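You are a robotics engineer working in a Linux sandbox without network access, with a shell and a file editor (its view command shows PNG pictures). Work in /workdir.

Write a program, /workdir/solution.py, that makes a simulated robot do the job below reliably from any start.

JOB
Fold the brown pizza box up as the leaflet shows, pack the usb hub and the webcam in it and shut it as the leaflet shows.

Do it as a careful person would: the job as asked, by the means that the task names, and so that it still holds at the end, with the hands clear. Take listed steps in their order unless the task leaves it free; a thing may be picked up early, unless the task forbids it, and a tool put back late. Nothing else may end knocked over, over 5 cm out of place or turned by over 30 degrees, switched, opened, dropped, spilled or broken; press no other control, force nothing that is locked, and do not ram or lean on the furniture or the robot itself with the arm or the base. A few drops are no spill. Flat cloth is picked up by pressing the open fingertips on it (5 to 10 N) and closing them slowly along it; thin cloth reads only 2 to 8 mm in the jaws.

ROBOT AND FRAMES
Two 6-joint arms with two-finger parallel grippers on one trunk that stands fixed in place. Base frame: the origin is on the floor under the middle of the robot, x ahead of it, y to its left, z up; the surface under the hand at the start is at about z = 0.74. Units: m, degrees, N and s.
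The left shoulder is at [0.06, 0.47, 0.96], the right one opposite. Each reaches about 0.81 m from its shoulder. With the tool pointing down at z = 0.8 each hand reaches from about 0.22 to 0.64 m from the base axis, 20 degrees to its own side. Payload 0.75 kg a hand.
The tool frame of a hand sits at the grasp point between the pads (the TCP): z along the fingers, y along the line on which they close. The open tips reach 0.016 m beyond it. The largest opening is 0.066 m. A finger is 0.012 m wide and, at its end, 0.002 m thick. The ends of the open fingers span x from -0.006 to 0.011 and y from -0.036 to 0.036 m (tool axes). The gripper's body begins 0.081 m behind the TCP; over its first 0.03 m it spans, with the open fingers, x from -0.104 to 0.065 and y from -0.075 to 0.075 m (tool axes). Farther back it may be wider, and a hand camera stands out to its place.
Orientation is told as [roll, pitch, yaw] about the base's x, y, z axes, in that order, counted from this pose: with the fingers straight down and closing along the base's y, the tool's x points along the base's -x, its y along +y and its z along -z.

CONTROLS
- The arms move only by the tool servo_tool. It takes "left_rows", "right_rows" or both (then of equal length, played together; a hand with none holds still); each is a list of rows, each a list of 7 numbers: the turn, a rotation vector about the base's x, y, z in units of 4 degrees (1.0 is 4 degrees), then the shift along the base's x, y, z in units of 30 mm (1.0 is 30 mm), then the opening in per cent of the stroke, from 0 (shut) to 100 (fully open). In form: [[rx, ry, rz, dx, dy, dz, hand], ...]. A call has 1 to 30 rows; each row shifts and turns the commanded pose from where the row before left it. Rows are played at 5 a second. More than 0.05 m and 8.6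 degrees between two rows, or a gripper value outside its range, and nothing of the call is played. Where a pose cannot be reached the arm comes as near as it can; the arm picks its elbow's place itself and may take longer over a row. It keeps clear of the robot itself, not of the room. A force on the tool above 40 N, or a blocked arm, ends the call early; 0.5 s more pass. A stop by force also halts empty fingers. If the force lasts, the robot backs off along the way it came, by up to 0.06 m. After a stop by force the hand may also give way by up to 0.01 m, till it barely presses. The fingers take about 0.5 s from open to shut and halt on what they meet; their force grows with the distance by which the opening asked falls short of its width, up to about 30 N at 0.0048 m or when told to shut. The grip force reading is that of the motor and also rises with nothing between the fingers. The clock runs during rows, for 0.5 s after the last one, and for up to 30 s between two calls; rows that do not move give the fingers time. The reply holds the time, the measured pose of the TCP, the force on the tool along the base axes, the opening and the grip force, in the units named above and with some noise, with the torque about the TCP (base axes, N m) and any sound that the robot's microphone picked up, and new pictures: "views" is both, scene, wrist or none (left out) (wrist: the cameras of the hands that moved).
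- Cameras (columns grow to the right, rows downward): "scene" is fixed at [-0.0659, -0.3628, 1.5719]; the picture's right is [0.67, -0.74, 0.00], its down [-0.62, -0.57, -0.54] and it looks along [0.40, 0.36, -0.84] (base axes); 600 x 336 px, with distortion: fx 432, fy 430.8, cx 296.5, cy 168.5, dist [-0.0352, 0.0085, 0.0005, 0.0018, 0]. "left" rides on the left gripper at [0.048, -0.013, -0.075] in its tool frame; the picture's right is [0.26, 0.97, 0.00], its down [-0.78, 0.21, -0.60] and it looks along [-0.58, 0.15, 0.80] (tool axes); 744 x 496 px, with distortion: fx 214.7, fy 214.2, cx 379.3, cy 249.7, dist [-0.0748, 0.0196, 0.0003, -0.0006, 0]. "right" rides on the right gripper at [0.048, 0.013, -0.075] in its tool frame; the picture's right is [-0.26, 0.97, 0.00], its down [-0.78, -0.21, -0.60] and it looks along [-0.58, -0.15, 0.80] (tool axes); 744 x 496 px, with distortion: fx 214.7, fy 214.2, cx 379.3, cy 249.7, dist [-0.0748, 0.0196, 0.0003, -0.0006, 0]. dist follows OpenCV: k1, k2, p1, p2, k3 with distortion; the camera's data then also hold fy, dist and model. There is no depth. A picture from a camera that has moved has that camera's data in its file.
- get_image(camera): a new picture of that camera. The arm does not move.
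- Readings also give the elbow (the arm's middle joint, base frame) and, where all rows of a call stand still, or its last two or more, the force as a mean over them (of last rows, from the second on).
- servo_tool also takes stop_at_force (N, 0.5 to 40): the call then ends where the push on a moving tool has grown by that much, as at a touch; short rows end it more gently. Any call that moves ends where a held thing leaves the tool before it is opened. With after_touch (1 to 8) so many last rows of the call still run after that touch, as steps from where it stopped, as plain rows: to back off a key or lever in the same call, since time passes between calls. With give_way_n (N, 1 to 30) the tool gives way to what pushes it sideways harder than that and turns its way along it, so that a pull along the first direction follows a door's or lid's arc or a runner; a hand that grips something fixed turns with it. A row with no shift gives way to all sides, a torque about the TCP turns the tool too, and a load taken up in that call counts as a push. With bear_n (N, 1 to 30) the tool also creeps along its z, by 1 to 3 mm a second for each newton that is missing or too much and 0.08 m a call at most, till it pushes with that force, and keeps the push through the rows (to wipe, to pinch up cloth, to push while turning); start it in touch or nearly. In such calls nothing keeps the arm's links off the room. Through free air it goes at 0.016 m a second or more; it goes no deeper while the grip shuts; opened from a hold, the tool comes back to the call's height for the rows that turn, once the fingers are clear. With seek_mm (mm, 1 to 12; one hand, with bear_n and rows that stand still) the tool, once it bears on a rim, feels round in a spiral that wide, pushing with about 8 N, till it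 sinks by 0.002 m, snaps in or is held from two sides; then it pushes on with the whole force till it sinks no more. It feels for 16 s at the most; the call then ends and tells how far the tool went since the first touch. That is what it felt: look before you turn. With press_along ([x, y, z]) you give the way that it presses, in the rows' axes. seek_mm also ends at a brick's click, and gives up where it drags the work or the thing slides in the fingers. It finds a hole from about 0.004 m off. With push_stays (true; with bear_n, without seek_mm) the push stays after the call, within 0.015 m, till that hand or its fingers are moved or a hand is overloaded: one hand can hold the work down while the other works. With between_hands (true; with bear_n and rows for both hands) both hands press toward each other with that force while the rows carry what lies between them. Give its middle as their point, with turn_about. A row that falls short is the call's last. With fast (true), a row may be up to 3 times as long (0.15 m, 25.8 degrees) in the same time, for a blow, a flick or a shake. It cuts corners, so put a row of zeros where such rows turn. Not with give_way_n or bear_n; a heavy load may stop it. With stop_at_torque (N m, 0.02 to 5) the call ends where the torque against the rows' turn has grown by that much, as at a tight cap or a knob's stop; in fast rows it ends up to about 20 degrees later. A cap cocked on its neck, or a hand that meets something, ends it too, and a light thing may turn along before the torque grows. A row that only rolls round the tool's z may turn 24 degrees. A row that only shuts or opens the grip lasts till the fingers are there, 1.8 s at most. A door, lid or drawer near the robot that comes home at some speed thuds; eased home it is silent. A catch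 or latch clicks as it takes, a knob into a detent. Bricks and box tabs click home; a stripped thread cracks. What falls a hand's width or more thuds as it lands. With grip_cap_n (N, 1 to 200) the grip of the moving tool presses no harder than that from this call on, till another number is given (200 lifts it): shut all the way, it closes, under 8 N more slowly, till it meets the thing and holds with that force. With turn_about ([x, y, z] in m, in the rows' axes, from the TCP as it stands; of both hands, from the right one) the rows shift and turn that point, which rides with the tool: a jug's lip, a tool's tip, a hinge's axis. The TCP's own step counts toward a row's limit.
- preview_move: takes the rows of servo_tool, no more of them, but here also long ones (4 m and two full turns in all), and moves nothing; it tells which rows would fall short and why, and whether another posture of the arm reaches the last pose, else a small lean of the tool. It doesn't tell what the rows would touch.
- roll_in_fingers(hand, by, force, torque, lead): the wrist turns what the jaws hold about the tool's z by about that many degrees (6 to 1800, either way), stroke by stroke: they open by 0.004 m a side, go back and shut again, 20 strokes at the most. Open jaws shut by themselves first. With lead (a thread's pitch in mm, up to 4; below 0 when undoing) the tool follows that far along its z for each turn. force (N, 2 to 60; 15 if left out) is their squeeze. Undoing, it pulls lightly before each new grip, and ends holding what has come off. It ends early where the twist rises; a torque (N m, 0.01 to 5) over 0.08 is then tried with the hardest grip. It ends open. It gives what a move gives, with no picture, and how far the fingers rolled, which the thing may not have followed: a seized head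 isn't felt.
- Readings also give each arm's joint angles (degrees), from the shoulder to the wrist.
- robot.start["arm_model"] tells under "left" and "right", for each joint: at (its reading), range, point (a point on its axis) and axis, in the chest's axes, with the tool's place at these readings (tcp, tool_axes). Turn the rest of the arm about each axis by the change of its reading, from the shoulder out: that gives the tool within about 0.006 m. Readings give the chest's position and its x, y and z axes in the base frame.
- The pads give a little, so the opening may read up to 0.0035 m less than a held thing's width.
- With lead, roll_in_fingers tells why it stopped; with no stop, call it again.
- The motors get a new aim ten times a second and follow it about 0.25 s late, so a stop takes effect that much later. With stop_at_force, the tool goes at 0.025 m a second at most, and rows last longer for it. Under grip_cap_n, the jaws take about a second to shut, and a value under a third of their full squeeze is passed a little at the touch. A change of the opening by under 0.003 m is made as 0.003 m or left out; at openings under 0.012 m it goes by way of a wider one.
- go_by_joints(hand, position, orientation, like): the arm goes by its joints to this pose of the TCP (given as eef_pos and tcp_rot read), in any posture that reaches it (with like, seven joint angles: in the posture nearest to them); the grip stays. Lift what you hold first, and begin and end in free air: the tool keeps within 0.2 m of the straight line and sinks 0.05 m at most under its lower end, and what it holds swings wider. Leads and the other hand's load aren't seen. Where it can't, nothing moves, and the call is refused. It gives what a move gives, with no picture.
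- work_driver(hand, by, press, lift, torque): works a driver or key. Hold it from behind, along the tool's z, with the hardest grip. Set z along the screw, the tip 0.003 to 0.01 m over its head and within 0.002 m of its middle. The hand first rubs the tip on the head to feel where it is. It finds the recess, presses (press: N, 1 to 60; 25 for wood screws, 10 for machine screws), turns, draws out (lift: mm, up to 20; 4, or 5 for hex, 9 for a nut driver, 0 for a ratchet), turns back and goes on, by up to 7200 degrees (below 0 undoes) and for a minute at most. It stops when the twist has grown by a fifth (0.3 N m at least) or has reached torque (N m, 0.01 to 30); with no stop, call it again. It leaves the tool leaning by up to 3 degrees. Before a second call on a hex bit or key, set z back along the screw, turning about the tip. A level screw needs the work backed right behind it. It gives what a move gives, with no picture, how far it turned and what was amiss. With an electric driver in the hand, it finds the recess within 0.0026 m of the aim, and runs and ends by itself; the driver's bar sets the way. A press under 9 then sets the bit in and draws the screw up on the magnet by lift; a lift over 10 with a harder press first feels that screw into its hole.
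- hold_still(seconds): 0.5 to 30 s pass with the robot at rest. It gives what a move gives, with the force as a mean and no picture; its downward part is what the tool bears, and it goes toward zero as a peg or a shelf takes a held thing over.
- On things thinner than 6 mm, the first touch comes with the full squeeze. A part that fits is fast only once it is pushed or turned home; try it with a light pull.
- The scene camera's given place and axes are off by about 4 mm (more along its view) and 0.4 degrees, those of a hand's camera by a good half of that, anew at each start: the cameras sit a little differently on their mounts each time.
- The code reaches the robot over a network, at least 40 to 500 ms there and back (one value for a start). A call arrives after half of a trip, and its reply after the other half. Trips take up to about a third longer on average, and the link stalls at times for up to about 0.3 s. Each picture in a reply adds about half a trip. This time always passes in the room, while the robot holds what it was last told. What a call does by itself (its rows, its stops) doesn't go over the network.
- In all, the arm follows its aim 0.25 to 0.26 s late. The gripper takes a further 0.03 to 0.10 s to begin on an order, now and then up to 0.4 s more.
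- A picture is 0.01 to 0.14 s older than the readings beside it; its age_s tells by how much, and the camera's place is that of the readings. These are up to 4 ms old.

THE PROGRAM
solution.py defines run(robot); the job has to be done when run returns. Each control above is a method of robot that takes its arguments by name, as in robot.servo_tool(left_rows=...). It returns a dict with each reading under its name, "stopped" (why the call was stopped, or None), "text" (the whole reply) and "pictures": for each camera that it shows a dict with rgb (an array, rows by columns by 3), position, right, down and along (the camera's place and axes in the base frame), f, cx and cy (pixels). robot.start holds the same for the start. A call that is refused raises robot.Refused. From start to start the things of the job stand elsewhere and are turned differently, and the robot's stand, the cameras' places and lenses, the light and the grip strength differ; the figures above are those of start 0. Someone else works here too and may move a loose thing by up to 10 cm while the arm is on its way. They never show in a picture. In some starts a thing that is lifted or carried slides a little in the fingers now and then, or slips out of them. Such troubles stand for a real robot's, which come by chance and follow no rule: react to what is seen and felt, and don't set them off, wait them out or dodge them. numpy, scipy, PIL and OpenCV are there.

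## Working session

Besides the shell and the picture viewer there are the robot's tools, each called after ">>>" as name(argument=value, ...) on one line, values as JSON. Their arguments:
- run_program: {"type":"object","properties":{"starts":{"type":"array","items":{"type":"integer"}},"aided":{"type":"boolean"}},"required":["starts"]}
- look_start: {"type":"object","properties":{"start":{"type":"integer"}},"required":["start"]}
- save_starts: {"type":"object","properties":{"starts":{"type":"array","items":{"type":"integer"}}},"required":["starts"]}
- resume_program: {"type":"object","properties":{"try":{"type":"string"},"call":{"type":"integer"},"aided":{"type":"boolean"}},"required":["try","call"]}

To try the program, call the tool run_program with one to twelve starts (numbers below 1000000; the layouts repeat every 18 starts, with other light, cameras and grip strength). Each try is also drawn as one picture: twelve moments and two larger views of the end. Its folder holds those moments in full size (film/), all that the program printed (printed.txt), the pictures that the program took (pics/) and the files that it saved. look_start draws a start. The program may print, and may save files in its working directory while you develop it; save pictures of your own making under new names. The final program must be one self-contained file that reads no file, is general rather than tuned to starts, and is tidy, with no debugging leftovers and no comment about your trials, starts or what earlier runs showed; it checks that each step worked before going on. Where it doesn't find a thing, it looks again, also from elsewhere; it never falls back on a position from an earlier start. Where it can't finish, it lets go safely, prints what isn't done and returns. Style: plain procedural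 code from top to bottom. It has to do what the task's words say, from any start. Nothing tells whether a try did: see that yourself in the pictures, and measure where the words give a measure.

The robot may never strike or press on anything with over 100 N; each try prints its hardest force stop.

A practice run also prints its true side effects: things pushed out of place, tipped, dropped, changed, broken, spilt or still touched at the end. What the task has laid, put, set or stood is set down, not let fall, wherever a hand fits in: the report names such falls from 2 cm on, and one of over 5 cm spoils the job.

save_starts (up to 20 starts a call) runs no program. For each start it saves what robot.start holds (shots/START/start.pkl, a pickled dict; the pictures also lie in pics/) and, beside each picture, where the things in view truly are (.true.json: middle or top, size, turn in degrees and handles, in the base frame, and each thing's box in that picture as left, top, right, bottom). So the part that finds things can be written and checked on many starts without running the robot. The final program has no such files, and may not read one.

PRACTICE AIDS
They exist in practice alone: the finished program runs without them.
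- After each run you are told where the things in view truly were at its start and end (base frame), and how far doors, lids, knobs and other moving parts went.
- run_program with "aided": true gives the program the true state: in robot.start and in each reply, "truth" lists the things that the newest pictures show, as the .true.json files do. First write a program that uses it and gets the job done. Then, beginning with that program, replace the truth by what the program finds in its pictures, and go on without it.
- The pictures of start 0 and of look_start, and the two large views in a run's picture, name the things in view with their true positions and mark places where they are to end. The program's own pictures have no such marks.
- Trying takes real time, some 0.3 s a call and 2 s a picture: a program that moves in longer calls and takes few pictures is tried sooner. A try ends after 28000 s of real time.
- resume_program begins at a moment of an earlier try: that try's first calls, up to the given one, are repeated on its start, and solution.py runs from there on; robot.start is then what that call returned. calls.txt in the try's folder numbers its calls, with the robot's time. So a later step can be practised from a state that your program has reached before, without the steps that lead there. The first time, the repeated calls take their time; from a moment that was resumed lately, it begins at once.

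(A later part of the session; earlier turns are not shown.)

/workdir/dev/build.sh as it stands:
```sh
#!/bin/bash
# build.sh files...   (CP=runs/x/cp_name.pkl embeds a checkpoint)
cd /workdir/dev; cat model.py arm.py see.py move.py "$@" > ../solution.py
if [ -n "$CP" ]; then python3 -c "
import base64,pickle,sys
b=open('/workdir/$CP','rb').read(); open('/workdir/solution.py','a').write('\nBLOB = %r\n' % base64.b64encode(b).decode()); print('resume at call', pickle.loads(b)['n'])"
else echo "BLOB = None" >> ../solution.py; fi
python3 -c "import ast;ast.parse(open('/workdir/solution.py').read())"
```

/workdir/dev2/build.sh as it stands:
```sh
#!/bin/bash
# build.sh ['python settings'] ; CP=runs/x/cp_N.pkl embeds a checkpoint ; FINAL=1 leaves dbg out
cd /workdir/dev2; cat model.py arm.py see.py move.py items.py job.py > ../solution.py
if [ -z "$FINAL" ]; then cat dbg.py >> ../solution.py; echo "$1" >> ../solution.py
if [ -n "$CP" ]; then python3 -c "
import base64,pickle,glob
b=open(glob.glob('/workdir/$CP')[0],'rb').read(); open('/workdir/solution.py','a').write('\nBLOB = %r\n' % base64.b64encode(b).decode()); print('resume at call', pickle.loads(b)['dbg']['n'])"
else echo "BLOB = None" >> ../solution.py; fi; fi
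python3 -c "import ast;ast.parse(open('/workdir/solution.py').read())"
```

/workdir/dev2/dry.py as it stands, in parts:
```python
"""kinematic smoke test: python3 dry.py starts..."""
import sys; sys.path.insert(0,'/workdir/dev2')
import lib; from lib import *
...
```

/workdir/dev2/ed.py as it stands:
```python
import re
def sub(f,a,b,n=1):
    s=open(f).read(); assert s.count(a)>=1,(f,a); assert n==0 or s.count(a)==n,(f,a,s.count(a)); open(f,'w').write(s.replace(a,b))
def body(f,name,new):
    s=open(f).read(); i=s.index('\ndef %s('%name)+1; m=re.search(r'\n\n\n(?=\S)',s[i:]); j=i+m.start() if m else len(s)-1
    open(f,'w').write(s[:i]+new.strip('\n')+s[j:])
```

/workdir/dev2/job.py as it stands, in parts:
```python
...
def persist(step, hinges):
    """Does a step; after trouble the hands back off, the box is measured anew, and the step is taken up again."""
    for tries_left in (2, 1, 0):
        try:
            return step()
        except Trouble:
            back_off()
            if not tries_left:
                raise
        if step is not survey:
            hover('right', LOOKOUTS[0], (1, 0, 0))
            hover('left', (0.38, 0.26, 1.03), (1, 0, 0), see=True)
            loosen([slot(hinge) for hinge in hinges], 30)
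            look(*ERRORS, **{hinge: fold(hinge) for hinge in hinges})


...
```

```bash
cd /workdir/dev2; python3 - <<'EOF'
import sys; sys.path.insert(0,'/workdir/dev2')
from ed import *
sub('job.py','for tries_left in (2, 1, 0):','for tries_left in (3, 2, 1, 0):')
EOF
python3 dry.py 1 2>&1 | tail -8; ./build.sh 'GUARD=0; STOP_AT_TROUBLE=False'
```

```text
   miss -0 raise_sides/stand_up/lift_side
   rq4 20 raise_sides/hold_down
   hands 10 tuck_front_ears/tuck_ear
   platf 29 raise_sides/stand_up/lift_side
   leaf 13 raise_sides/stand_up/lift_side
   zmin -2 raise_sides/stand_up/start_fold/pry
   lq4 18 tuck_back_ears/tuck_ear
   lq1 -20 pack/park/hover/approach
```

>>> run_program(starts=[91,93,95,92,99,101,103,105,106,107], aided=true)

```text
start 91: the program ran to its end; ended at 891 s after 248 calls; force stops 1, the hardest at 40 N; side effects: none; picture: runs/083_start91/film.png
truly, at the start (base frame, m): brown pizza box middle [0.391, 0.166, 0.741], turned -5.0 degrees; usb hub middle [0.425, -0.123, 0.748], turned -62.0 degrees; brown pizza box inside top [0.391, 0.168, 0.743], turned -5.0 degrees; webcam middle [0.338, -0.114, 0.749], turned -91.0 degrees; brown pizza box back wall middle [0.4, 0.273, 0.741], turned to -0.0 degrees (shut 90.0, open 0.0); brown pizza box lid middle [0.409, 0.374, 0.741], turned to 0.0 degrees (shut 90.0, open 0.0); brown pizza box left back ear middle [0.293, 0.282, 0.741], turned to 0.0 degrees (shut 90.0, open 0.0); brown pizza box right back ear middle [0.507, 0.263, 0.741], turned to 0.0 degrees (shut 90.0, open 0.0); brown pizza box left lid wing middle [0.313, 0.386, 0.741], turned to 0.0 degrees (shut 90.0, open 0.0); brown pizza box right lid wing middle [0.506, 0.369, 0.741], turned to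 0.0 degrees (shut 90.0, open 0.0); brown pizza box left side middle [0.284, 0.175, 0.741], turned to -0.0 degrees (shut 90.0, open 0.0); brown pizza box inner wall middle [0.376, 0.002, 0.741], turned to -0.0 degrees (shut 90.0, open 0.0); brown pizza box right side middle [0.497, 0.157, 0.741], turned to -0.0 degrees (shut 90.0, open 0.0); brown pizza box wall top middle [0.379, 0.03, 0.741], turned to -0.0 degrees (shut 90.0, open 0.0); memory module middle [0.338, -0.298, 0.769], turned -90.0 degrees; brown pizza box lid flap middle [0.417, 0.471, 0.741], turned to 0.0 degrees (shut 90.0, open 0.0)
truly, at the end (base frame, m): brown pizza box inside top [0.349, 0.056, 0.743], turned 1.0 degrees; memory module middle [0.338, -0.298, 0.769], turned -90.0 degrees; wireless card middle [0.275, -0.32, 0.77], turned -90.0 degrees; memory module middle [0.338, -0.342, 0.769], turned -90.0 degrees; hard disk middle [0.455, -0.298, 0.789], turned -90.0 degrees; slotted holder middle [0.388, -0.32, 0.754], turned -90.0 degrees; hard disk middle [0.455, -0.342, 0.789], turned -90.0 degrees; brown pizza box wall top middle [0.35, -0.024, 0.793], turned to 81.5 degrees (shut 90.0, open 0.0); brown pizza box front wall middle [0.35, -0.027, 0.767], turned to 89.5 degrees (shut 90.0, open 0.0); brown pizza box left front ear middle [0.298, -0.024, 0.767], turned to 89.6 degrees (shut 90.0, open 0.0); heat sink middle [0.267, -0.44, 0.753], turned -90.0 degrees; brown pizza box inner wall middle [0.35, -0.02, 0.768], turned to 97.6 degrees (shut 90.0, open 0.0); brown pizza box lid flap middle [0.35, -0.015, 0.765], turned to 85.0 degrees (shut 90.0, open 0.0); cooling fan middle [0.265, -0.512, 0.746], turned -90.0 degrees; brown pizza box lid middle [0.349, 0.062, 0.789], turned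 to 94.7 degrees (shut 90.0, open 0.0); brown pizza box left side middle [0.268, 0.054, 0.767], turned to 89.7 degrees (shut 90.0, open 0.0)
truly, parts that move: brown pizza box back wall turns from 90 (shut) to 0 (open) degrees: -0 at the start, -0.2 to 90.6 on the way, 87.7 at the end; brown pizza box lid turns from 90 (shut) to 0 (open) degrees: 0 at the start, -2.3 to 94.7 on the way, 94.7 at the end; brown pizza box left back ear turns from 90 (shut) to 0 (open) degrees: 0 at the start, -30.7 to 162 on the way, 89.8 at the end; brown pizza box right back ear turns from 90 (shut) to 0 (open) degrees: 0 at the start, -24.9 to 163.5 on the way, 89.8 at the end; brown pizza box left lid wing turns from 90 (shut) to 0 (open) degrees: 0 at the start, -0.3 to 155.5 on the way, 92.5 at the end; brown pizza box right lid wing turns from 90 (shut) to 0 (open) degrees: 0 at the start, -0.3 to 155.4 on the way, 92.5 at the end; brown pizza box left side turns from 90 (shut) to 0 (open) degrees: -0 at the start, -0 to 147.4 on the way, 89.7 at the end; brown pizza box inner wall turns from 90 (shut) to 0 (open) degrees: -0 at the start, -0 to 110 on the way, 97.6 at the end
0 survey #0-4 
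1 make_room #4-28 
!! #31 TROUBLE a move was cut short: stopped in row 14 (left hand): the force on the tool passed its limit at 40 N  @ persist/raise_sides/place_blank/slide/go/play
 ? #41 L11  lrs share 0.12/433
 ? #41 L12  lsr share 0.13/434
 ? #41 L13  lsr share 0.94/467 searched
2 raise_sid #28-83 side+ 88/86 side- 87/88 pries 2
3 tuck_fron #83-96 fear+ 86/88 fear- 86/86
4 fold_fron #96-122 front 89/90 top 81/80 inner 98/99 pries 1
5 tuck_back #122-134 bear+ 89/92 bear- 91/92
6 raise_lid #134-166 back 35/6 lid 2/-0 pries 1
7 pack #166-185 
8 fold_wing #185-227 back 35/35 lid 27/33 wing+ 94/93 wing- 91/93 flap 59/62
9 shut_lid #227-247 back 87/88 lid 95/95 flap 88/85
The box is folded, packed and shut.
cpu 164 of 204

start 93: the program ran to its end; ended at 821 s after 238 calls; force stops 0; side effects: none; picture: runs/083_start93/film.png
truly, at the start (base frame, m): brown pizza box middle [0.389, 0.125, 0.741], turned -10.0 degrees; usb hub middle [0.444, -0.16, 0.748], turned 149.0 degrees; brown pizza box inside top [0.39, 0.126, 0.743], turned -10.0 degrees; webcam middle [0.245, -0.113, 0.749], turned 78.0 degrees; brown pizza box inner wall middle [0.36, -0.037, 0.741], turned to -0.0 degrees (shut 90.0, open 0.0); hard disk middle [0.455, -0.298, 0.789], turned -90.0 degrees; brown pizza box wall top middle [0.365, -0.009, 0.741], turned to -0.0 degrees (shut 90.0, open 0.0); memory module middle [0.338, -0.298, 0.769], turned -90.0 degrees; brown pizza box front wall middle [0.37, 0.019, 0.741], turned to -0.0 degrees (shut 90.0, open 0.0); brown pizza box right front ear middle [0.475, 0.0, 0.741], turned to -0.0 degrees (shut 90.0, open 0.0); hard disk middle [0.455, -0.342, 0.789], turned -90.0 degrees; slotted holder middle [0.387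, -0.32, 0.754], turned -90.0 degrees; memory module middle [0.338, -0.342, 0.769], turned -90.0 degrees; wireless card middle [0.275, -0.32, 0.77], turned -90.0 degrees; brown pizza box back wall middle [0.409, 0.23, 0.741], turned to -0.0 degrees (shut 90.0, open 0.0); brown pizza box left front ear middle [0.265, 0.038, 0.741], turned to -0.0 degrees (shut 90.0, open 0.0)
truly, at the end (base frame, m): brown pizza box inside top [0.355, 0.051, 0.743], turned 0.0 degrees; memory module middle [0.338, -0.298, 0.769], turned -90.0 degrees; wireless card middle [0.275, -0.32, 0.77], turned -90.0 degrees; memory module middle [0.338, -0.342, 0.769], turned -90.0 degrees; hard disk middle [0.455, -0.298, 0.789], turned -90.0 degrees; slotted holder middle [0.387, -0.32, 0.754], turned -90.0 degrees; hard disk middle [0.455, -0.342, 0.789], turned -90.0 degrees; brown pizza box wall top middle [0.355, -0.029, 0.793], turned to 82.4 degrees (shut 90.0, open 0.0); brown pizza box front wall middle [0.355, -0.032, 0.767], turned to 89.5 degrees (shut 90.0, open 0.0); heat sink middle [0.267, -0.44, 0.753], turned -90.0 degrees; brown pizza box left front ear middle [0.302, -0.029, 0.767], turned to 89.6 degrees (shut 90.0, open 0.0); brown pizza box inner wall middle [0.355, -0.025, 0.768], turned to 96.7 degrees (shut 90.0, open 0.0); brown pizza box lid flap middle [0.355, -0.021, 0.767], turned to 85.9 degrees (shut 90.0, open 0.0); cooling fan middle [0.265, -0.512, 0.746], turned -90.0 degrees; brown pizza box lid middle [0.355, 0.057, 0.79], turned to 93.8 degrees (shut 90.0, open 0.0); brown pizza box left side middle [0.273, 0.05, 0.767], turned to 89.6 degrees (shut 90.0, open 0.0)
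truly, parts that move: brown pizza box inner wall turns from 90 (shut) to 0 (open) degrees: -0 at the start, -0 to 110.5 on the way, 96.7 at the end; brown pizza box wall top turns from 90 (shut) to 0 (open) degrees: -0 at the start, -0.1 to 98.2 on the way, 82.4 at the end; brown pizza box front wall turns from 90 (shut) to 0 (open) degrees: -0 at the start, -0.2 to 90.6 on the way, 89.5 at the end; brown pizza box right front ear turns from 90 (shut) to 0 (open) degrees: -0 at the start, -23.7 to 158.5 on the way, 89.6 at the end; brown pizza box back wall turns from 90 (shut) to 0 (open) degrees: -0 at the start, -0.4 to 90.6 on the way, 87.7 at the end; brown pizza box left front ear turns from 90 (shut) to 0 (open) degrees: -0 at the start, -30 to 159.5 on the way, 89.6 at the end; brown pizza box left back ear turns from 90 (shut) to 0 (open) degrees: 0 at the start, -30 to 162.8 on the way, 90 at the end; brown pizza box right back ear turns from 90 (shut) to 0 (open) degrees: 0 at the start, -23.6 to 163 on the way, 89.9 at the end
0 survey #0-4 
1 make_room #4-28 
2 raise_sid #28-74 side+ 87/85 side- 88/88 pries 2
3 tuck_fron #74-88 fear+ 86/86 fear- 86/87
4 fold_fron #88-112 front 90/90 top 82/80 inner 99/99 pries 1
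5 tuck_back #112-124 bear+ 92/92 bear- 88/92
6 raise_lid #124-156 back 36/6 lid 3/2 pries 1
7 pack #156-175 
8 fold_wing #175-217 back 30/29 lid 28/30 wing+ 94/92 wing- 93/92 flap 64/62
9 shut_lid #217-237 back 85/88 lid 91/94 flap 88/86
The box is folded, packed and shut.
cpu 127 of 168

start 95: the program ran to its end; ended at 838 s after 252 calls; force stops 0; side effects: none; picture: runs/083_start95/film.png
truly, at the start (base frame, m): brown pizza box middle [0.435, 0.238, 0.741], turned -20.0 degrees; usb hub middle [0.498, -0.037, 0.748], turned -140.0 degrees; brown pizza box inside top [0.436, 0.24, 0.743], turned -20.0 degrees; webcam middle [0.294, -0.046, 0.749], turned -152.0 degrees; brown pizza box left side middle [0.334, 0.274, 0.741], turned to -0.0 degrees (shut 90.0, open 0.0); memory module middle [0.388, -0.248, 0.769], turned -90.0 degrees; brown pizza box inner wall middle [0.38, 0.083, 0.741], turned to -0.0 degrees (shut 90.0, open 0.0); brown pizza box back wall middle [0.472, 0.339, 0.741], turned to -0.0 degrees (shut 90.0, open 0.0); brown pizza box left back ear middle [0.371, 0.375, 0.741], turned to 0.0 degrees (shut 90.0, open 0.0); wireless card middle [0.325, -0.27, 0.77], turned -90.0 degrees; brown pizza box wall top middle [0.389, 0.11, 0.741], turned to -0.0 degrees (shut 90.0, open 0.0); brown pizza box front wall middle [0.399, 0.137, 0.741], turned to -0.0 degrees (shut 90.0, open 0.0); brown pizza box left front ear middle [0.298, 0.173, 0.741], turned to -0.0 degrees (shut 90.0, open 0.0); hard disk middle [0.505, -0.248, 0.789], turned -90.0 degrees; memory module middle [0.388, -0.292, 0.769], turned -90.0 degrees; brown pizza box right side middle [0.536, 0.202, 0.741], turned to -0.0 degrees (shut 90.0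, open 0.0)
truly, at the end (base frame, m): brown pizza box inside top [0.35, 0.054, 0.743], turned 0.0 degrees; wireless card middle [0.325, -0.27, 0.77], turned -90.0 degrees; memory module middle [0.388, -0.248, 0.769], turned -90.0 degrees; memory module middle [0.388, -0.292, 0.769], turned -90.0 degrees; slotted holder middle [0.437, -0.27, 0.754], turned -90.0 degrees; heat sink middle [0.317, -0.39, 0.753], turned -90.0 degrees; hard disk middle [0.505, -0.248, 0.789], turned -90.0 degrees; hard disk middle [0.505, -0.292, 0.789], turned -90.0 degrees; brown pizza box wall top middle [0.35, -0.026, 0.793], turned to 81.6 degrees (shut 90.0, open 0.0); brown pizza box front wall middle [0.35, -0.029, 0.767], turned to 89.5 degrees (shut 90.0, open 0.0); brown pizza box left front ear middle [0.297, -0.026, 0.767], turned to 89.6 degrees (shut 90.0, open 0.0); brown pizza box inner wall middle [0.35, -0.022, 0.768], turned to 97.5 degrees (shut 90.0, open 0.0); brown pizza box lid flap middle [0.35, -0.018, 0.766], turned to 87.0 degrees (shut 90.0, open 0.0); cooling fan middle [0.315, -0.462, 0.746], turned -90.0 degrees; brown pizza box lid middle [0.35, 0.058, 0.79], turned to 93.0 degrees (shut 90.0, open 0.0); server case middle [0.48, -0.47, 0.757], turned -90.0 degrees
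truly, parts that move: brown pizza box left side turns from 90 (shut) to 0 (open) degrees: -0 at the start, -0 to 146.4 on the way, 89.5 at the end; brown pizza box inner wall turns from 90 (shut) to 0 (open) degrees: -0 at the start, -0 to 108.8 on the way, 97.5 at the end; brown pizza box back wall turns from 90 (shut) to 0 (open) degrees: -0 at the start, -0.2 to 90.6 on the way, 89 at the end; brown pizza box left back ear turns from 90 (shut) to 0 (open) degrees: 0 at the start, -27.9 to 165.3 on the way, 89.5 at the end; brown pizza box wall top turns from 90 (shut) to 0 (open) degrees: -0 at the start, -0.2 to 97.8 on the way, 81.6 at the end; brown pizza box front wall turns from 90 (shut) to 0 (open) degrees: -0 at the start, -0.3 to 90.6 on the way, 89.5 at the end; brown pizza box left front ear turns from 90 (shut) to 0 (open) degrees: -0 at the start, -27.9 to 164.5 on the way, 89.6 at the end; brown pizza box right side turns from 90 (shut) to 0 (open) degrees: -0 at the start, -0 to 148.2 on the way, 89.5 at the end
0 survey #0-4 
1 make_room #4-32 
 ? #35 L11 lace_blank/slide l share 0.50/78
 ? #36 L13 lace_blank/slide sl share 0.88/233 searched
2 raise_sid #32-88 side+ 89/87 side- 87/87 pries 2
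3 tuck_fron #88-103 fear+ 85/85 fear- 86/87
4 fold_fron #103-125 front 89/90 top 81/80 inner 98/99 pries 1
5 tuck_back #125-138 bear+ 91/92 bear- 92/94
6 raise_lid #138-170 back 34/6 lid 3/-0 pries 1
7 pack #170-189 
8 fold_wing #189-231 back 32/32 lid 34/34 wing+ 94/93 wing- 92/92 flap 62/61
9 shut_lid #231-251 back 87/89 lid 90/93 flap 88/87
The box is folded, packed and shut.
cpu 136 of 181

start 92: the program ran to its end; ended at 888 s after 256 calls; force stops 0; side effects: none; picture: runs/083_start92/film.png
truly, at the start (base frame, m): brown pizza box middle [0.356, 0.144, 0.741], turned 30.0 degrees; usb hub middle [0.488, -0.127, 0.748], turned 148.0 degrees; brown pizza box inside top [0.355, 0.145, 0.743], turned 30.0 degrees; webcam middle [0.314, -0.104, 0.749], turned -5.0 degrees; memory module middle [0.388, -0.298, 0.769], turned -90.0 degrees; wireless card middle [0.325, -0.32, 0.77], turned -90.0 degrees; brown pizza box left front ear middle [0.316, -0.003, 0.741], turned to -0.0 degrees (shut 90.0, open 0.0); brown pizza box left side middle [0.263, 0.09, 0.741], turned to 0.0 degrees (shut 90.0, open 0.0); memory module middle [0.388, -0.342, 0.769], turned -90.0 degrees; hard disk middle [0.505, -0.298, 0.789], turned -90.0 degrees; brown pizza box left back ear middle [0.21, 0.183, 0.741], turned to 0.0 degrees (shut 90.0, open 0.0); brown pizza box inner wall middle [0.438, 0.001, 0.741], turned to -0.0 degrees (shut 90.0, open 0.0); brown pizza box wall top middle [0.424, 0.026, 0.741], turned to -0.0 degrees (shut 90.0, open 0.0); slotted holder middle [0.437, -0.32, 0.754], turned -90.0 degrees; brown pizza box back wall middle [0.302, 0.237, 0.741], turned to -0.0 degrees (shut 90.0, open 0.0); brown pizza box front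 wall middle [0.409, 0.051, 0.741], turned to -0.0 degrees (shut 90.0, open 0.0)
truly, at the end (base frame, m): brown pizza box inside top [0.36, 0.048, 0.743], turned 2.0 degrees; wireless card middle [0.325, -0.32, 0.77], turned -90.0 degrees; memory module middle [0.388, -0.298, 0.769], turned -90.0 degrees; memory module middle [0.388, -0.342, 0.769], turned -90.0 degrees; hard disk middle [0.505, -0.298, 0.789], turned -90.0 degrees; slotted holder middle [0.437, -0.32, 0.754], turned -90.0 degrees; hard disk middle [0.505, -0.342, 0.789], turned -90.0 degrees; brown pizza box wall top middle [0.362, -0.032, 0.793], turned to 82.2 degrees (shut 90.0, open 0.0); heat sink middle [0.317, -0.44, 0.753], turned -90.0 degrees; brown pizza box front wall middle [0.362, -0.036, 0.767], turned to 89.5 degrees (shut 90.0, open 0.0); brown pizza box inner wall middle [0.362, -0.029, 0.768], turned to 97.0 degrees (shut 90.0, open 0.0); brown pizza box lid flap middle [0.362, -0.024, 0.773], turned to 87.7 degrees (shut 90.0, open 0.0); cooling fan middle [0.315, -0.512, 0.746], turned -90.0 degrees; brown pizza box lid middle [0.36, 0.053, 0.793], turned to 91.9 degrees (shut 90.0, open 0.0); brown pizza box left lid wing middle [0.283, 0.047, 0.773], turned to 89.9 degrees (shut 90.0, open 0.0); brown pizza box left side middle [0.278, 0.044, 0.767], turned to 89.6 degrees (shut 90.0, open 0.0)
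truly, parts that move: brown pizza box left front ear turns from 90 (shut) to 0 (open) degrees: -0 at the start, -25.8 to 162.5 on the way, 89.6 at the end; brown pizza box left side turns from 90 (shut) to 0 (open) degrees: 0 at the start, 0 to 145.4 on the way, 89.6 at the end; brown pizza box left back ear turns from 90 (shut) to 0 (open) degrees: 0 at the start, -25.7 to 165.7 on the way, 90.4 at the end; brown pizza box inner wall turns from 90 (shut) to 0 (open) degrees: -0 at the start, -0 to 109 on the way, 97 at the end; brown pizza box wall top turns from 90 (shut) to 0 (open) degrees: -0 at the start, -0.2 to 98.2 on the way, 82.2 at the end; brown pizza box back wall turns from 90 (shut) to 0 (open) degrees: -0 at the start, -0.1 to 90.6 on the way, 87.6 at the end; brown pizza box front wall turns from 90 (shut) to 0 (open) degrees: -0 at the start, -0.2 to 90.6 on the way, 89.5 at the end; brown pizza box right back ear turns from 90 (shut) to 0 (open) degrees: 0 at the start, -29.2 to 161.1 on the way, 90.8 at the end
0 survey #0-4 
1 make_room #4-28 
2 raise_sid #28-88 side+ 89/87 side- 87/87 pries 2
3 tuck_fron #88-102 fear+ 85/86 fear- 86/87
4 fold_fron #102-126 front 90/90 top 82/80 inner 98/99 pries 1
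5 tuck_back #126-138 bear+ 91/91 bear- 92/93
6 raise_lid #138-169 back 36/6 lid 2/2 pries 1
7 pack #169-188 
8 fold_wing #188-230 back 21/22 lid 30/29 wing+ 93/92 wing- 90/90 flap 62/65
 ? #243 L90 er_lid/tuck_flap r share 0.45/77
 ? #244 L92 er_lid/tuck_flap sr share 0.90/243 searched
 ! #244 L92 tuck_flap lid 72 T85
 ? #247 L93 back/look_at_lid lrs share 0.50/452
 ? #247 L94 back/look_at_lid srl share 0.50/452
 ? #247 L95 back/look_at_lid srl share 0.13/545 searched
 ! #247 L95 look_at_lid back 48 T87; lid 33 T86; flap 103 T91
9 shut_lid #230-255 back 86/88 lid 91/92 flap 88/88
The box is folded, packed and shut.
cpu 191 of 234

start 99: the program ran to its end; ended at 850 s after 248 calls; force stops 0; side effects: none; picture: runs/083_start99/film.png
truly, at the start (base frame, m): brown pizza box middle [0.425, 0.123, 0.741], turned 15.0 degrees; usb hub middle [0.604, -0.237, 0.748], turned -11.0 degrees; brown pizza box inside top [0.425, 0.125, 0.743], turned 15.0 degrees; webcam middle [0.383, -0.26, 0.749], turned 84.0 degrees; wireless card middle [0.375, -0.37, 0.77], turned -90.0 degrees; memory module middle [0.438, -0.348, 0.769], turned -90.0 degrees; memory module middle [0.438, -0.392, 0.769], turned -90.0 degrees; hard disk middle [0.555, -0.348, 0.789], turned -90.0 degrees; slotted holder middle [0.487, -0.37, 0.754], turned -90.0 degrees; brown pizza box left side middle [0.322, 0.095, 0.741], turned to -0.0 degrees (shut 90.0, open 0.0); brown pizza box left front ear middle [0.35, -0.009, 0.741], turned to -0.0 degrees (shut 90.0, open 0.0); brown pizza box inner wall middle [0.468, -0.036, 0.741], turned to -0.0 degrees (shut 90.0, open 0.0); hard disk middle [0.555, -0.392, 0.789], turned -90.0 degrees; brown pizza box wall top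 middle [0.461, -0.008, 0.741], turned to -0.0 degrees (shut 90.0, open 0.0); brown pizza box left back ear middle [0.294, 0.198, 0.741], turned to 0.0 degrees (shut 90.0, open 0.0); brown pizza box front wall middle [0.453, 0.02, 0.741], turned to -0.0 degrees (shut 90.0, open 0.0)
truly, at the end (base frame, m): brown pizza box inside top [0.357, 0.049, 0.743], turned 1.0 degrees; wireless card middle [0.375, -0.37, 0.77], turned -90.0 degrees; memory module middle [0.438, -0.348, 0.769], turned -90.0 degrees; memory module middle [0.438, -0.392, 0.769], turned -90.0 degrees; brown pizza box wall top middle [0.358, -0.031, 0.793], turned to 81.5 degrees (shut 90.0, open 0.0); brown pizza box front wall middle [0.358, -0.035, 0.767], turned to 89.5 degrees (shut 90.0, open 0.0); brown pizza box left front ear middle [0.306, -0.032, 0.767], turned to 89.6 degrees (shut 90.0, open 0.0); brown pizza box inner wall middle [0.358, -0.028, 0.768], turned to 97.6 degrees (shut 90.0, open 0.0); brown pizza box lid flap middle [0.358, -0.023, 0.772], turned to 87.4 degrees (shut 90.0, open 0.0); slotted holder middle [0.487, -0.37, 0.754], turned -90.0 degrees; hard disk middle [0.555, -0.348, 0.789], turned -90.0 degrees; hard disk middle [0.555, -0.392, 0.789], turned -90.0 degrees; heat sink middle [0.367, -0.49, 0.753], turned -90.0 degrees; brown pizza box lid middle [0.357, 0.054, 0.793], turned to 92.2 degrees (shut 90.0, open 0.0); brown pizza box left lid wing middle [0.281, 0.05, 0.773], turned to 92.2 degrees (shut 90.0, open 0.0); brown pizza box left side middle [0.275, 0.046, 0.767], turned to 89.7 degrees (shut 90.0, open 0.0)
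truly, parts that move: brown pizza box left side turns from 90 (shut) to 0 (open) degrees: -0 at the start, -0 to 146.6 on the way, 89.7 at the end; brown pizza box left front ear turns from 90 (shut) to 0 (open) degrees: -0 at the start, -27.9 to 159.2 on the way, 89.6 at the end; brown pizza box inner wall turns from 90 (shut) to 0 (open) degrees: -0 at the start, -0 to 110.4 on the way, 97.6 at the end; brown pizza box wall top turns from 90 (shut) to 0 (open) degrees: -0 at the start, -0.3 to 97.1 on the way, 81.5 at the end; brown pizza box left back ear turns from 90 (shut) to 0 (open) degrees: 0 at the start, -27.9 to 164.3 on the way, 90 at the end; brown pizza box front wall turns from 90 (shut) to 0 (open) degrees: -0 at the start, -0.2 to 90.7 on the way, 89.5 at the end; brown pizza box right front ear turns from 90 (shut) to 0 (open) degrees: -0 at the start, -31.4 to 162.1 on the way, 89.6 at the end; brown pizza box back wall turns from 90 (shut) to 0 (open) degrees: -0 at the start, -0.4 to 90.5 on the way, 87.5 at the end
0 survey #0-4 
1 make_room #4-6 
 ? #37 L21 and_up/lift_side l share 0.28/121
 ? #38 L23 and_up/lift_side sl share 0.83/180 searched
2 raise_sid #6-77 side+ 89/87 side- 87/87 pries 4
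3 tuck_fron #77-91 fear+ 88/88 fear- 85/85
 ? #120 L50 _front/seat_tabs r share 0.05/62
 ? #121 L52 _front/seat_tabs rs share 0.92/177 searched
4 fold_fron #91-122 front 89/90 top 81/80 inner 98/99 pries 2
5 tuck_back #122-134 bear+ 91/91 bear- 89/90
6 raise_lid #134-166 back 35/6 lid 3/-0 pries 1
7 pack #166-185 
8 fold_wing #185-227 back 23/23 lid 30/30 wing+ 94/92 wing- 93/92 flap 61/64
 ! #235 L88 tuck_flap flap 53 T64
9 shut_lid #227-247 back 85/88 lid 92/92 flap 88/87
The box is folded, packed and shut.
cpu 132 of 166

start 101: the program ran to its end; ended at 835 s after 256 calls; force stops 0; side effects: none; picture: runs/083_start101/film.png
truly, at the start (base frame, m): brown pizza box middle [0.4, 0.076, 0.741], turned 19.0 degrees; usb hub middle [0.366, -0.26, 0.748], turned -6.0 degrees; brown pizza box inside top [0.4, 0.077, 0.743], turned 19.0 degrees; webcam middle [0.541, -0.183, 0.749], turned 93.0 degrees; brown pizza box left back ear middle [0.265, 0.143, 0.741], turned to 0.0 degrees (shut 90.0, open 0.0); brown pizza box back wall middle [0.366, 0.177, 0.741], turned to -0.0 degrees (shut 90.0, open 0.0); brown pizza box left side middle [0.299, 0.042, 0.741], turned to -0.0 degrees (shut 90.0, open 0.0); memory module middle [0.388, -0.348, 0.769], turned -90.0 degrees; wireless card middle [0.325, -0.37, 0.77], turned -90.0 degrees; brown pizza box left lid wing middle [0.241, 0.246, 0.741], turned to 0.0 degrees (shut 90.0, open 0.0); brown pizza box lid middle [0.333, 0.274, 0.741], turned to 0.0 degrees (shut 90.0, open 0.0); memory module middle [0.388, -0.392, 0.769], turned -90.0 degrees; hard disk middle [0.505, -0.348, 0.789], turned -90.0 degrees; brown pizza box right back ear middle [0.468, 0.211, 0.741], turned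 to 0.0 degrees (shut 90.0, open 0.0); brown pizza box right side middle [0.502, 0.11, 0.741], turned to -0.0 degrees (shut 90.0, open 0.0); brown pizza box left front ear middle [0.333, -0.06, 0.741], turned to -0.0 degrees (shut 90.0, open 0.0)
truly, at the end (base frame, m): brown pizza box inside top [0.35, 0.048, 0.743], turned -2.0 degrees; wireless card middle [0.325, -0.37, 0.77], turned -90.0 degrees; memory module middle [0.388, -0.348, 0.769], turned -90.0 degrees; memory module middle [0.388, -0.392, 0.769], turned -90.0 degrees; hard disk middle [0.505, -0.348, 0.789], turned -90.0 degrees; slotted holder middle [0.437, -0.37, 0.754], turned -90.0 degrees; brown pizza box wall top middle [0.347, -0.032, 0.793], turned to 80.3 degrees (shut 90.0, open 0.0); hard disk middle [0.505, -0.392, 0.789], turned -90.0 degrees; brown pizza box front wall middle [0.347, -0.035, 0.767], turned to 89.5 degrees (shut 90.0, open 0.0); brown pizza box inner wall middle [0.348, -0.028, 0.768], turned to 98.8 degrees (shut 90.0, open 0.0); brown pizza box lid flap middle [0.348, -0.024, 0.772], turned to 87.6 degrees (shut 90.0, open 0.0); heat sink middle [0.317, -0.49, 0.753], turned -90.0 degrees; brown pizza box lid middle [0.351, 0.054, 0.793], turned to 92.1 degrees (shut 90.0, open 0.0); brown pizza box left lid wing middle [0.274, 0.053, 0.773], turned to 91.5 degrees (shut 90.0, open 0.0); brown pizza box left side middle [0.269, 0.05, 0.767], turned to 89.6 degrees (shut 90.0, open 0.0); brown pizza box right side middle [0.432, 0.043, 0.767], turned to 89.6 degrees (shut 90.0, open 0.0)
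truly, parts that move: brown pizza box left back ear turns from 90 (shut) to 0 (open) degrees: 0 at the start, -33.5 to 166 on the way, 90.5 at the end; brown pizza box back wall turns from 90 (shut) to 0 (open) degrees: -0 at the start, -0.3 to 90.6 on the way, 87.6 at the end; brown pizza box left side turns from 90 (shut) to 0 (open) degrees: -0 at the start, -0 to 148 on the way, 89.6 at the end; brown pizza box left lid wing turns from 90 (shut) to 0 (open) degrees: 0 at the start, 0 to 153.4 on the way, 91.5 at the end; brown pizza box lid turns from 90 (shut) to 0 (open) degrees: 0 at the start, -2.2 to 92.1 on the way, 92.1 at the end; brown pizza box right back ear turns from 90 (shut) to 0 (open) degrees: 0 at the start, -30.3 to 162.6 on the way, 91.3 at the end; brown pizza box right side turns from 90 (shut) to 0 (open) degrees: -0 at the start, -0 to 147.3 on the way, 89.6 at the end; brown pizza box left front ear turns from 90 (shut) to 0 (open) degrees: -0 at the start, -33.5 to 163.9 on the way, 89.6 at the end
0 survey #0-4 
1 make_room #4-6 
2 raise_sid #6-77 side+ 88/87 side- 90/88 pries 4
 ? #83 L37 /tuck_ear/aim_at r share 0.50/130
 ? #84 L39 /tuck_ear/aim_at rs share 0.84/323 searched
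3 tuck_fron #77-93 fear+ 84/85 fear- 85/85
4 fold_fron #93-121 front 89/90 top 81/80 inner 98/99 pries 1
5 tuck_back #121-134 bear+ 91/91 bear- 92/93
6 raise_lid #134-173 back 35/6 lid 3/-0 pries 2
7 pack #173-192 
8 fold_wing #192-234 back 30/30 lid 33/32 wing+ 94/92 wing- 93/92 flap 64/64
 ? #247 L87 er_lid/tuck_flap r share 0.39/69
 ? #248 L89 er_lid/tuck_flap rs share 0.93/211 searched
9 shut_lid #234-255 back 87/88 lid 90/92 flap 88/88
The box is folded, packed and shut.
cpu 139 of 172

start 103: the program ran to its end; ended at 912 s after 238 calls; force stops 0; side effects: none; picture: runs/083_start103/film.png
truly, at the start (base frame, m): brown pizza box middle [0.385, 0.1, 0.741], turned -16.0 degrees; usb hub middle [0.546, -0.163, 0.748], turned 32.0 degrees; brown pizza box inside top [0.385, 0.102, 0.743], turned -16.0 degrees; webcam middle [0.409, -0.135, 0.749], turned -159.0 degrees; brown pizza box inner wall middle [0.341, -0.058, 0.741], turned to -0.0 degrees (shut 90.0, open 0.0); hard disk middle [0.455, -0.348, 0.789], turned -90.0 degrees; brown pizza box wall top middle [0.348, -0.031, 0.741], turned to -0.0 degrees (shut 90.0, open 0.0); memory module middle [0.338, -0.348, 0.769], turned -90.0 degrees; brown pizza box right front ear middle [0.459, -0.032, 0.741], turned to -0.0 degrees (shut 90.0, open 0.0); brown pizza box front wall middle [0.356, -0.003, 0.741], turned to -0.0 degrees (shut 90.0, open 0.0); brown pizza box left side middle [0.282, 0.129, 0.741], turned to -0.0 degrees (shut 90.0, open 0.0); brown pizza box left back ear middle [0.31, 0.232, 0.741], turned to 0.0 degrees (shut 90.0, open 0.0); hard disk middle [0.455, -0.392, 0.789], turned -90.0 degrees; slotted holder middle [0.387, -0.37, 0.754], turned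 -90.0 degrees; wireless card middle [0.275, -0.37, 0.77], turned -90.0 degrees; memory module middle [0.338, -0.392, 0.769], turned -90.0 degrees
truly, at the end (base frame, m): brown pizza box inside top [0.351, 0.046, 0.743], turned 0.0 degrees; memory module middle [0.338, -0.348, 0.769], turned -90.0 degrees; wireless card middle [0.275, -0.37, 0.77], turned -90.0 degrees; hard disk middle [0.455, -0.348, 0.789], turned -90.0 degrees; memory module middle [0.338, -0.392, 0.769], turned -90.0 degrees; slotted holder middle [0.387, -0.37, 0.754], turned -90.0 degrees; hard disk middle [0.455, -0.392, 0.789], turned -90.0 degrees; brown pizza box wall top middle [0.351, -0.035, 0.793], turned to 82.0 degrees (shut 90.0, open 0.0); brown pizza box front wall middle [0.351, -0.038, 0.767], turned to 89.5 degrees (shut 90.0, open 0.0); brown pizza box left front ear middle [0.299, -0.035, 0.767], turned to 89.6 degrees (shut 90.0, open 0.0); brown pizza box inner wall middle [0.351, -0.031, 0.768], turned to 97.1 degrees (shut 90.0, open 0.0); brown pizza box lid flap middle [0.351, -0.026, 0.771], turned to 87.4 degrees (shut 90.0, open 0.0); heat sink middle [0.267, -0.49, 0.753], turned -90.0 degrees; brown pizza box lid middle [0.351, 0.051, 0.792], turned to 92.3 degrees (shut 90.0, open 0.0); brown pizza box left lid wing middle [0.275, 0.047, 0.773], turned to 91.9 degrees (shut 90.0, open 0.0); brown pizza box left side middle [0.27, 0.044, 0.767], turned to 89.6 degrees (shut 90.0, open 0.0)
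truly, parts that move: brown pizza box inner wall turns from 90 (shut) to 0 (open) degrees: -0 at the start, -0 to 109.4 on the way, 97.1 at the end; brown pizza box wall top turns from 90 (shut) to 0 (open) degrees: -0 at the start, -0.2 to 97.7 on the way, 82 at the end; brown pizza box right front ear turns from 90 (shut) to 0 (open) degrees: -0 at the start, -27.9 to 160.3 on the way, 89.6 at the end; brown pizza box front wall turns from 90 (shut) to 0 (open) degrees: -0 at the start, -0.2 to 90.5 on the way, 89.5 at the end; brown pizza box left side turns from 90 (shut) to 0 (open) degrees: -0 at the start, -0 to 148.5 on the way, 89.6 at the end; brown pizza box left back ear turns from 90 (shut) to 0 (open) degrees: 0 at the start, -35.6 to 164.1 on the way, 90.9 at the end; brown pizza box left front ear turns from 90 (shut) to 0 (open) degrees: -0 at the start, -35.7 to 159.8 on the way, 89.6 at the end; brown pizza box back wall turns from 90 (shut) to 0 (open) degrees: -0 at the start, -0.2 to 90.6 on the way, 87.7 at the end
0 survey #0-4 
1 make_room #4-17 
2 raise_sid #17-70 side+ 88/87 side- 88/88 pries 2
3 tuck_fron #70-85 fear+ 88/88 fear- 84/85
4 fold_fron #85-111 front 89/90 top 81/81 inner 98/98 pries 1
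5 tuck_back #111-124 bear+ 93/94 bear- 92/93
6 raise_lid #124-156 back 37/7 lid 1/-0 pries 1
7 pack #156-175 
8 fold_wing #175-217 back 26/26 lid 30/31 wing+ 93/92 wing- 93/92 flap 64/66
9 shut_lid #217-237 back 86/88 lid 90/92 flap 88/87
The box is folded, packed and shut.
cpu 136 of 171

start 105: the program ran to its end; ended at 1010 s after 351 calls; force stops 0; side effects: none; picture: runs/083_start105/film.png
truly, at the start (base frame, m): brown pizza box middle [0.298, 0.111, 0.741], turned -8.0 degrees; usb hub middle [0.57, -0.162, 0.748], turned 179.0 degrees; brown pizza box inside top [0.299, 0.113, 0.743], turned -8.0 degrees; webcam middle [0.474, -0.075, 0.749], turned -55.0 degrees; brown pizza box inner wall middle [0.274, -0.052, 0.741], turned to -0.0 degrees (shut 90.0, open 0.0); brown pizza box wall top middle [0.278, -0.024, 0.741], turned to -0.0 degrees (shut 90.0, open 0.0); brown pizza box right front ear middle [0.388, -0.011, 0.741], turned to -0.0 degrees (shut 90.0, open 0.0); brown pizza box front wall middle [0.282, 0.005, 0.741], turned to -0.0 degrees (shut 90.0, open 0.0); memory module middle [0.338, -0.298, 0.769], turned -90.0 degrees; brown pizza box back wall middle [0.314, 0.217, 0.741], turned to -0.0 degrees (shut 90.0, open 0.0); brown pizza box right back ear middle [0.42, 0.201, 0.741], turned to 0.0 degrees (shut 90.0, open 0.0); hard disk middle [0.455, -0.298, 0.789], turned -90.0 degrees; brown pizza box lid middle [0.329, 0.318, 0.741], turned to 0.0 degrees (shut 90.0, open 0.0); wireless card middle [0.275, -0.32, 0.77], turned -90.0 degrees; brown pizza box right lid wing middle [0.425, 0.307, 0.741], turned to 0.0 degrees (shut 90.0, open 0.0); brown pizza box right side middle [0.404, 0.095, 0.741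], turned to -0.0 degrees (shut 90.0, open 0.0)
truly, at the end (base frame, m): brown pizza box middle [0.348, 0.048, 0.741], turned 0.0 degrees; usb hub middle [0.375, 0.047, 0.751], turned -90.0 degrees; brown pizza box inside top [0.348, 0.05, 0.743], turned 0.0 degrees; webcam middle [0.22, -0.135, 0.749], turned -175.0 degrees; brown pizza box lid flap middle [0.35, 0.309, 0.876], turned to 12.0 degrees (shut 90.0, open 0.0); memory module middle [0.338, -0.298, 0.769], turned -90.0 degrees; wireless card middle [0.275, -0.32, 0.77], turned -90.0 degrees; brown pizza box wall top middle [0.347, -0.031, 0.792], turned to 92.0 degrees (shut 90.0, open 0.0); memory module middle [0.338, -0.342, 0.769], turned -90.0 degrees; hard disk middle [0.455, -0.298, 0.789], turned -90.0 degrees; brown pizza box left lid wing middle [0.253, 0.236, 0.818], turned to 0.1 degrees (shut 90.0, open 0.0); brown pizza box front wall middle [0.347, -0.034, 0.767], turned to 89.4 degrees (shut 90.0, open 0.0); brown pizza box inner wall middle [0.347, -0.027, 0.767], turned to 87.2 degrees (shut 90.0, open 0.0); brown pizza box lid middle [0.349, 0.233, 0.816], turned to -0.2 degrees (shut 90.0, open 0.0); slotted holder middle [0.388, -0.32, 0.754], turned -90.0 degrees; hard disk middle [0.455, -0.342, 0.789], turned -90.0 degrees
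truly, parts that move: brown pizza box inner wall turns from 90 (shut) to 0 (open) degrees: -0 at the start, -0 to 110.8 on the way, 87.2 at the end; brown pizza box wall top turns from 90 (shut) to 0 (open) degrees: -0 at the start, -0 to 98.2 on the way, 92 at the end; brown pizza box right front ear turns from 90 (shut) to 0 (open) degrees: -0 at the start, -30.9 to 162 on the way, 89.6 at the end; brown pizza box front wall turns from 90 (shut) to 0 (open) degrees: -0 at the start, -0.3 to 90.6 on the way, 89.4 at the end; brown pizza box back wall turns from 90 (shut) to 0 (open) degrees: -0 at the start, -0.3 to 89.5 on the way, 36 at the end; brown pizza box right back ear turns from 90 (shut) to 0 (open) degrees: 0 at the start, -30.9 to 162.2 on the way, 90.6 at the end; brown pizza box lid turns from 90 (shut) to 0 (open) degrees: 0 at the start, -2.3 to 14.1 on the way, -0.2 at the end; brown pizza box right lid wing turns from 90 (shut) to 0 (open) degrees: 0 at the start, 0 to 0.1 on the way, 0.1 at the end
0 survey #0-4 
1 make_room #4-30 
2 raise_sid #30-75 side+ 89/87 side- 87/88 pries 2
3 tuck_fron #75-88 fear+ 86/87 fear- 86/86
4 fold_fron #88-114 front 90/90 top 81/81 inner 98/98 pries 1
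 ! #126 L47 tuck_ear top 81 T93~
5 tuck_back #114-126 bear+ 91/91 bear- 92/94
6 raise_lid #126-159 back 35/6 lid 3/-0 pries 1
 ! #190 webcam scene (222 -139 12) TRUE (220 -135 749 -175 0)
!! #198 TROUBLE the webcam does not stay in its place @ persist/pack/bring/pick
!! #220 TROUBLE the webcam is not to be seen @ persist/pack/find_item
!! #277 TROUBLE the webcam does not stay in its place @ persist/pack/bring/pick
!! #345 TROUBLE the webcam does not stay in its place @ persist/pack/bring/pick
Stopped, because the webcam does not stay in its place. Not done: pack the usb hub and the webcam; fold the wings and the flap; shut the lid.
cpu 61 of 192

start 106: the program ran to its end; ended at 422 s after 151 calls; force stops 0; side effects: none; picture: runs/083_start106/film.png
truly, at the start (base frame, m): brown pizza box middle [0.366, 0.171, 0.741], turned -14.0 degrees; usb hub middle [0.323, -0.109, 0.748], turned 130.0 degrees; brown pizza box inside top [0.367, 0.173, 0.743], turned -14.0 degrees; webcam middle [0.442, -0.08, 0.749], turned -71.0 degrees; brown pizza box back wall middle [0.392, 0.276, 0.741], turned to -0.0 degrees (shut 90.0, open 0.0); memory module middle [0.338, -0.248, 0.769], turned -90.0 degrees; brown pizza box lid middle [0.416, 0.375, 0.741], turned to 0.0 degrees (shut 90.0, open 0.0); brown pizza box right back ear middle [0.496, 0.25, 0.741], turned to 0.0 degrees (shut 90.0, open 0.0); wireless card middle [0.275, -0.27, 0.77], turned -90.0 degrees; hard disk middle [0.455, -0.248, 0.789], turned -90.0 degrees; memory module middle [0.338, -0.292, 0.769], turned -90.0 degrees; brown pizza box right lid wing middle [0.511, 0.355, 0.741], turned to 0.0 degrees (shut 90.0, open 0.0); brown pizza box left back ear middle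 [0.288, 0.3, 0.741], turned to 0.0 degrees (shut 90.0, open 0.0); leaflet middle [0.655, 0.259, 0.873], turned -90.0 degrees; hard disk middle [0.455, -0.292, 0.789], turned -90.0 degrees; brown pizza box left lid wing middle [0.323, 0.401, 0.741], turned to 0.0 degrees (shut 90.0, open 0.0)
truly, at the end (base frame, m): brown pizza box middle [0.366, 0.171, 0.741], turned -14.0 degrees; usb hub middle [0.279, -0.138, 0.748], turned 2.0 degrees; brown pizza box inside top [0.367, 0.173, 0.743], turned -14.0 degrees; webcam middle [0.442, -0.08, 0.749], turned -71.0 degrees; hard disk middle [0.455, -0.248, 0.789], turned -90.0 degrees; memory module middle [0.338, -0.248, 0.769], turned -90.0 degrees; hard disk middle [0.455, -0.292, 0.789], turned -90.0 degrees; memory module middle [0.338, -0.292, 0.769], turned -90.0 degrees; wireless card middle [0.275, -0.27, 0.77], turned -90.0 degrees; slotted holder middle [0.387, -0.27, 0.754], turned -90.0 degrees; brown pizza box inner wall middle [0.327, 0.011, 0.741], turned to 0.0 degrees (shut 90.0, open 0.0); brown pizza box back wall middle [0.392, 0.276, 0.741], turned to -0.0 degrees (shut 90.0, open 0.0); brown pizza box wall top middle [0.334, 0.039, 0.741], turned to -0.0 degrees (shut 90.0, open 0.0); brown pizza box left back ear middle [0.288, 0.3, 0.741], turned to 0.0 degrees (shut 90.0, open 0.0); brown pizza box right front ear middle [0.445, 0.042, 0.741], turned to -0.0 degrees (shut 90.0, open 0.0); brown pizza box right back ear middle [0.496, 0.25, 0.741], turned to 0.0 degrees (shut 90.0, open 0.0)
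truly, parts that move: brown pizza box back wall turns from 90 (shut) to 0 (open) degrees: -0 at the start, -0 to -0 on the way, -0 at the end; brown pizza box lid turns from 90 (shut) to 0 (open) degrees: 0 at the start, 0 to 0 on the way, 0 at the end; brown pizza box right back ear turns from 90 (shut) to 0 (open) degrees: 0 at the start, 0 to 0 on the way, 0 at the end; brown pizza box right lid wing turns from 90 (shut) to 0 (open) degrees: 0 at the start, 0 to 0 on the way, 0 at the end; brown pizza box left back ear turns from 90 (shut) to 0 (open) degrees: 0 at the start, 0 to 0 on the way, 0 at the end; brown pizza box left lid wing turns from 90 (shut) to 0 (open) degrees: 0 at the start, 0 to 0 on the way, 0 at the end; brown pizza box inner wall turns from 90 (shut) to 0 (open) degrees: 0 at the start, 0 to 0 on the way, 0 at the end; brown pizza box right side turns from 90 (shut) to 0 (open) degrees: -0 at the start, -0 to -0 on the way, -0 at the end
0 survey #0-4 
!! #40 TROUBLE the webcam does not stay in its place @ persist/make_room/bring/pick
!! #75 TROUBLE the webcam does not stay in its place @ persist/make_room/bring/pick
!! #110 TROUBLE the webcam does not stay in its place @ persist/make_room/bring/pick
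!! #145 TROUBLE the webcam does not stay in its place @ persist/make_room/bring/pick
Stopped, because the webcam does not stay in its place. Not done: make room to fold; raise the side walls; tuck the front ears in; fold the front wall; tuck the back ears in; raise the lid; pack the usb hub and the webcam; fold the wings and the flap; shut the lid.
cpu 3 of 90

start 107: the program ran to its end; ended at 880 s after 255 calls; force stops 0; side effects: none; picture: runs/083_start107/film.png
truly, at the start (base frame, m): brown pizza box middle [0.442, 0.238, 0.741], turned 12.0 degrees; usb hub middle [0.47, -0.063, 0.748], turned -67.0 degrees; brown pizza box inside top [0.442, 0.24, 0.743], turned 12.0 degrees; webcam middle [0.289, -0.14, 0.749], turned 91.0 degrees; brown pizza box left front ear middle [0.36, 0.11, 0.741], turned to -0.0 degrees (shut 90.0, open 0.0); brown pizza box inner wall middle [0.477, 0.077, 0.741], turned to -0.0 degrees (shut 90.0, open 0.0); memory module middle [0.388, -0.248, 0.769], turned -90.0 degrees; brown pizza box back wall middle [0.419, 0.343, 0.741], turned to -0.0 degrees (shut 90.0, open 0.0); brown pizza box wall top middle [0.471, 0.105, 0.741], turned to -0.0 degrees (shut 90.0, open 0.0); wireless card middle [0.325, -0.27, 0.77], turned -90.0 degrees; brown pizza box right back ear middle [0.524, 0.365, 0.741], turned to 0.0 degrees (shut 90.0, open 0.0); brown pizza box front wall middle [0.465, 0.133, 0.741], turned to -0.0 degrees (shut 90.0, open 0.0); hard disk middle [0.505, -0.248, 0.789], turned -90.0 degrees; brown pizza box lid middle [0.397, 0.443, 0.741], turned to 0.0 degrees (shut 90.0, open 0.0); brown pizza box right side middle [0.547, 0.261, 0.741], turned to -0.0 degrees (shut 90.0, open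 0.0); brown pizza box left back ear middle [0.315, 0.32, 0.741], turned to 0.0 degrees (shut 90.0, open 0.0)
truly, at the end (base frame, m): brown pizza box inside top [0.356, 0.047, 0.743], turned 1.0 degrees; wireless card middle [0.325, -0.27, 0.77], turned -90.0 degrees; memory module middle [0.388, -0.248, 0.769], turned -90.0 degrees; memory module middle [0.388, -0.292, 0.769], turned -90.0 degrees; slotted holder middle [0.438, -0.27, 0.754], turned -90.0 degrees; hard disk middle [0.505, -0.248, 0.789], turned -90.0 degrees; hard disk middle [0.505, -0.292, 0.789], turned -90.0 degrees; heat sink middle [0.317, -0.39, 0.753], turned -90.0 degrees; brown pizza box wall top middle [0.358, -0.033, 0.793], turned to 88.7 degrees (shut 90.0, open 0.0); brown pizza box front wall middle [0.358, -0.036, 0.767], turned to 89.4 degrees (shut 90.0, open 0.0); brown pizza box lid flap middle [0.358, -0.025, 0.773], turned to 87.6 degrees (shut 90.0, open 0.0); brown pizza box inner wall middle [0.358, -0.029, 0.767], turned to 90.5 degrees (shut 90.0, open 0.0); cooling fan middle [0.315, -0.462, 0.746], turned -90.0 degrees; brown pizza box lid middle [0.356, 0.053, 0.793], turned to 92.0 degrees (shut 90.0, open 0.0); brown pizza box left lid wing middle [0.28, 0.047, 0.773], turned to 92.3 degrees (shut 90.0, open 0.0); brown pizza box left side middle [0.275, 0.044, 0.767], turned to 89.7 degrees (shut 90.0, open 0.0)
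truly, parts that move: brown pizza box left front ear turns from 90 (shut) to 0 (open) degrees: -0 at the start, -29.7 to 163.2 on the way, 90.1 at the end; brown pizza box inner wall turns from 90 (shut) to 0 (open) degrees: -0 at the start, -0 to 110.6 on the way, 90.5 at the end; brown pizza box back wall turns from 90 (shut) to 0 (open) degrees: -0 at the start, -0.2 to 90.6 on the way, 87.6 at the end; brown pizza box wall top turns from 90 (shut) to 0 (open) degrees: -0 at the start, -0.2 to 96.6 on the way, 88.7 at the end; brown pizza box right back ear turns from 90 (shut) to 0 (open) degrees: 0 at the start, -38.9 to 161.4 on the way, 90.3 at the end; brown pizza box front wall turns from 90 (shut) to 0 (open) degrees: -0 at the start, -0.2 to 90.8 on the way, 89.4 at the end; brown pizza box lid turns from 90 (shut) to 0 (open) degrees: 0 at the start, -2.3 to 92 on the way, 92 at the end; brown pizza box right side turns from 90 (shut) to 0 (open) degrees: -0 at the start, -0 to 149.3 on the way, 89.7 at the end
0 survey #0-4 
1 make_room #4-29 
2 raise_sid #29-89 side+ 89/88 side- 88/87 pries 3
3 tuck_fron #89-103 fear+ 88/87 fear- 89/90
4 fold_fron #103-128 front 89/90 top 81/80 inner 98/99 pries 1
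5 tuck_back #128-141 bear+ 91/92 bear- 92/94
6 raise_lid #141-173 back 34/6 lid 4/-0 pries 1
7 pack #173-192 
8 fold_wing #192-234 back 28/28 lid 31/31 wing+ 94/92 wing- 93/93 flap 60/63
9 shut_lid #234-254 back 89/88 lid 89/92 flap 88/88
The box is folded, packed and shut.
cpu 126 of 167
```

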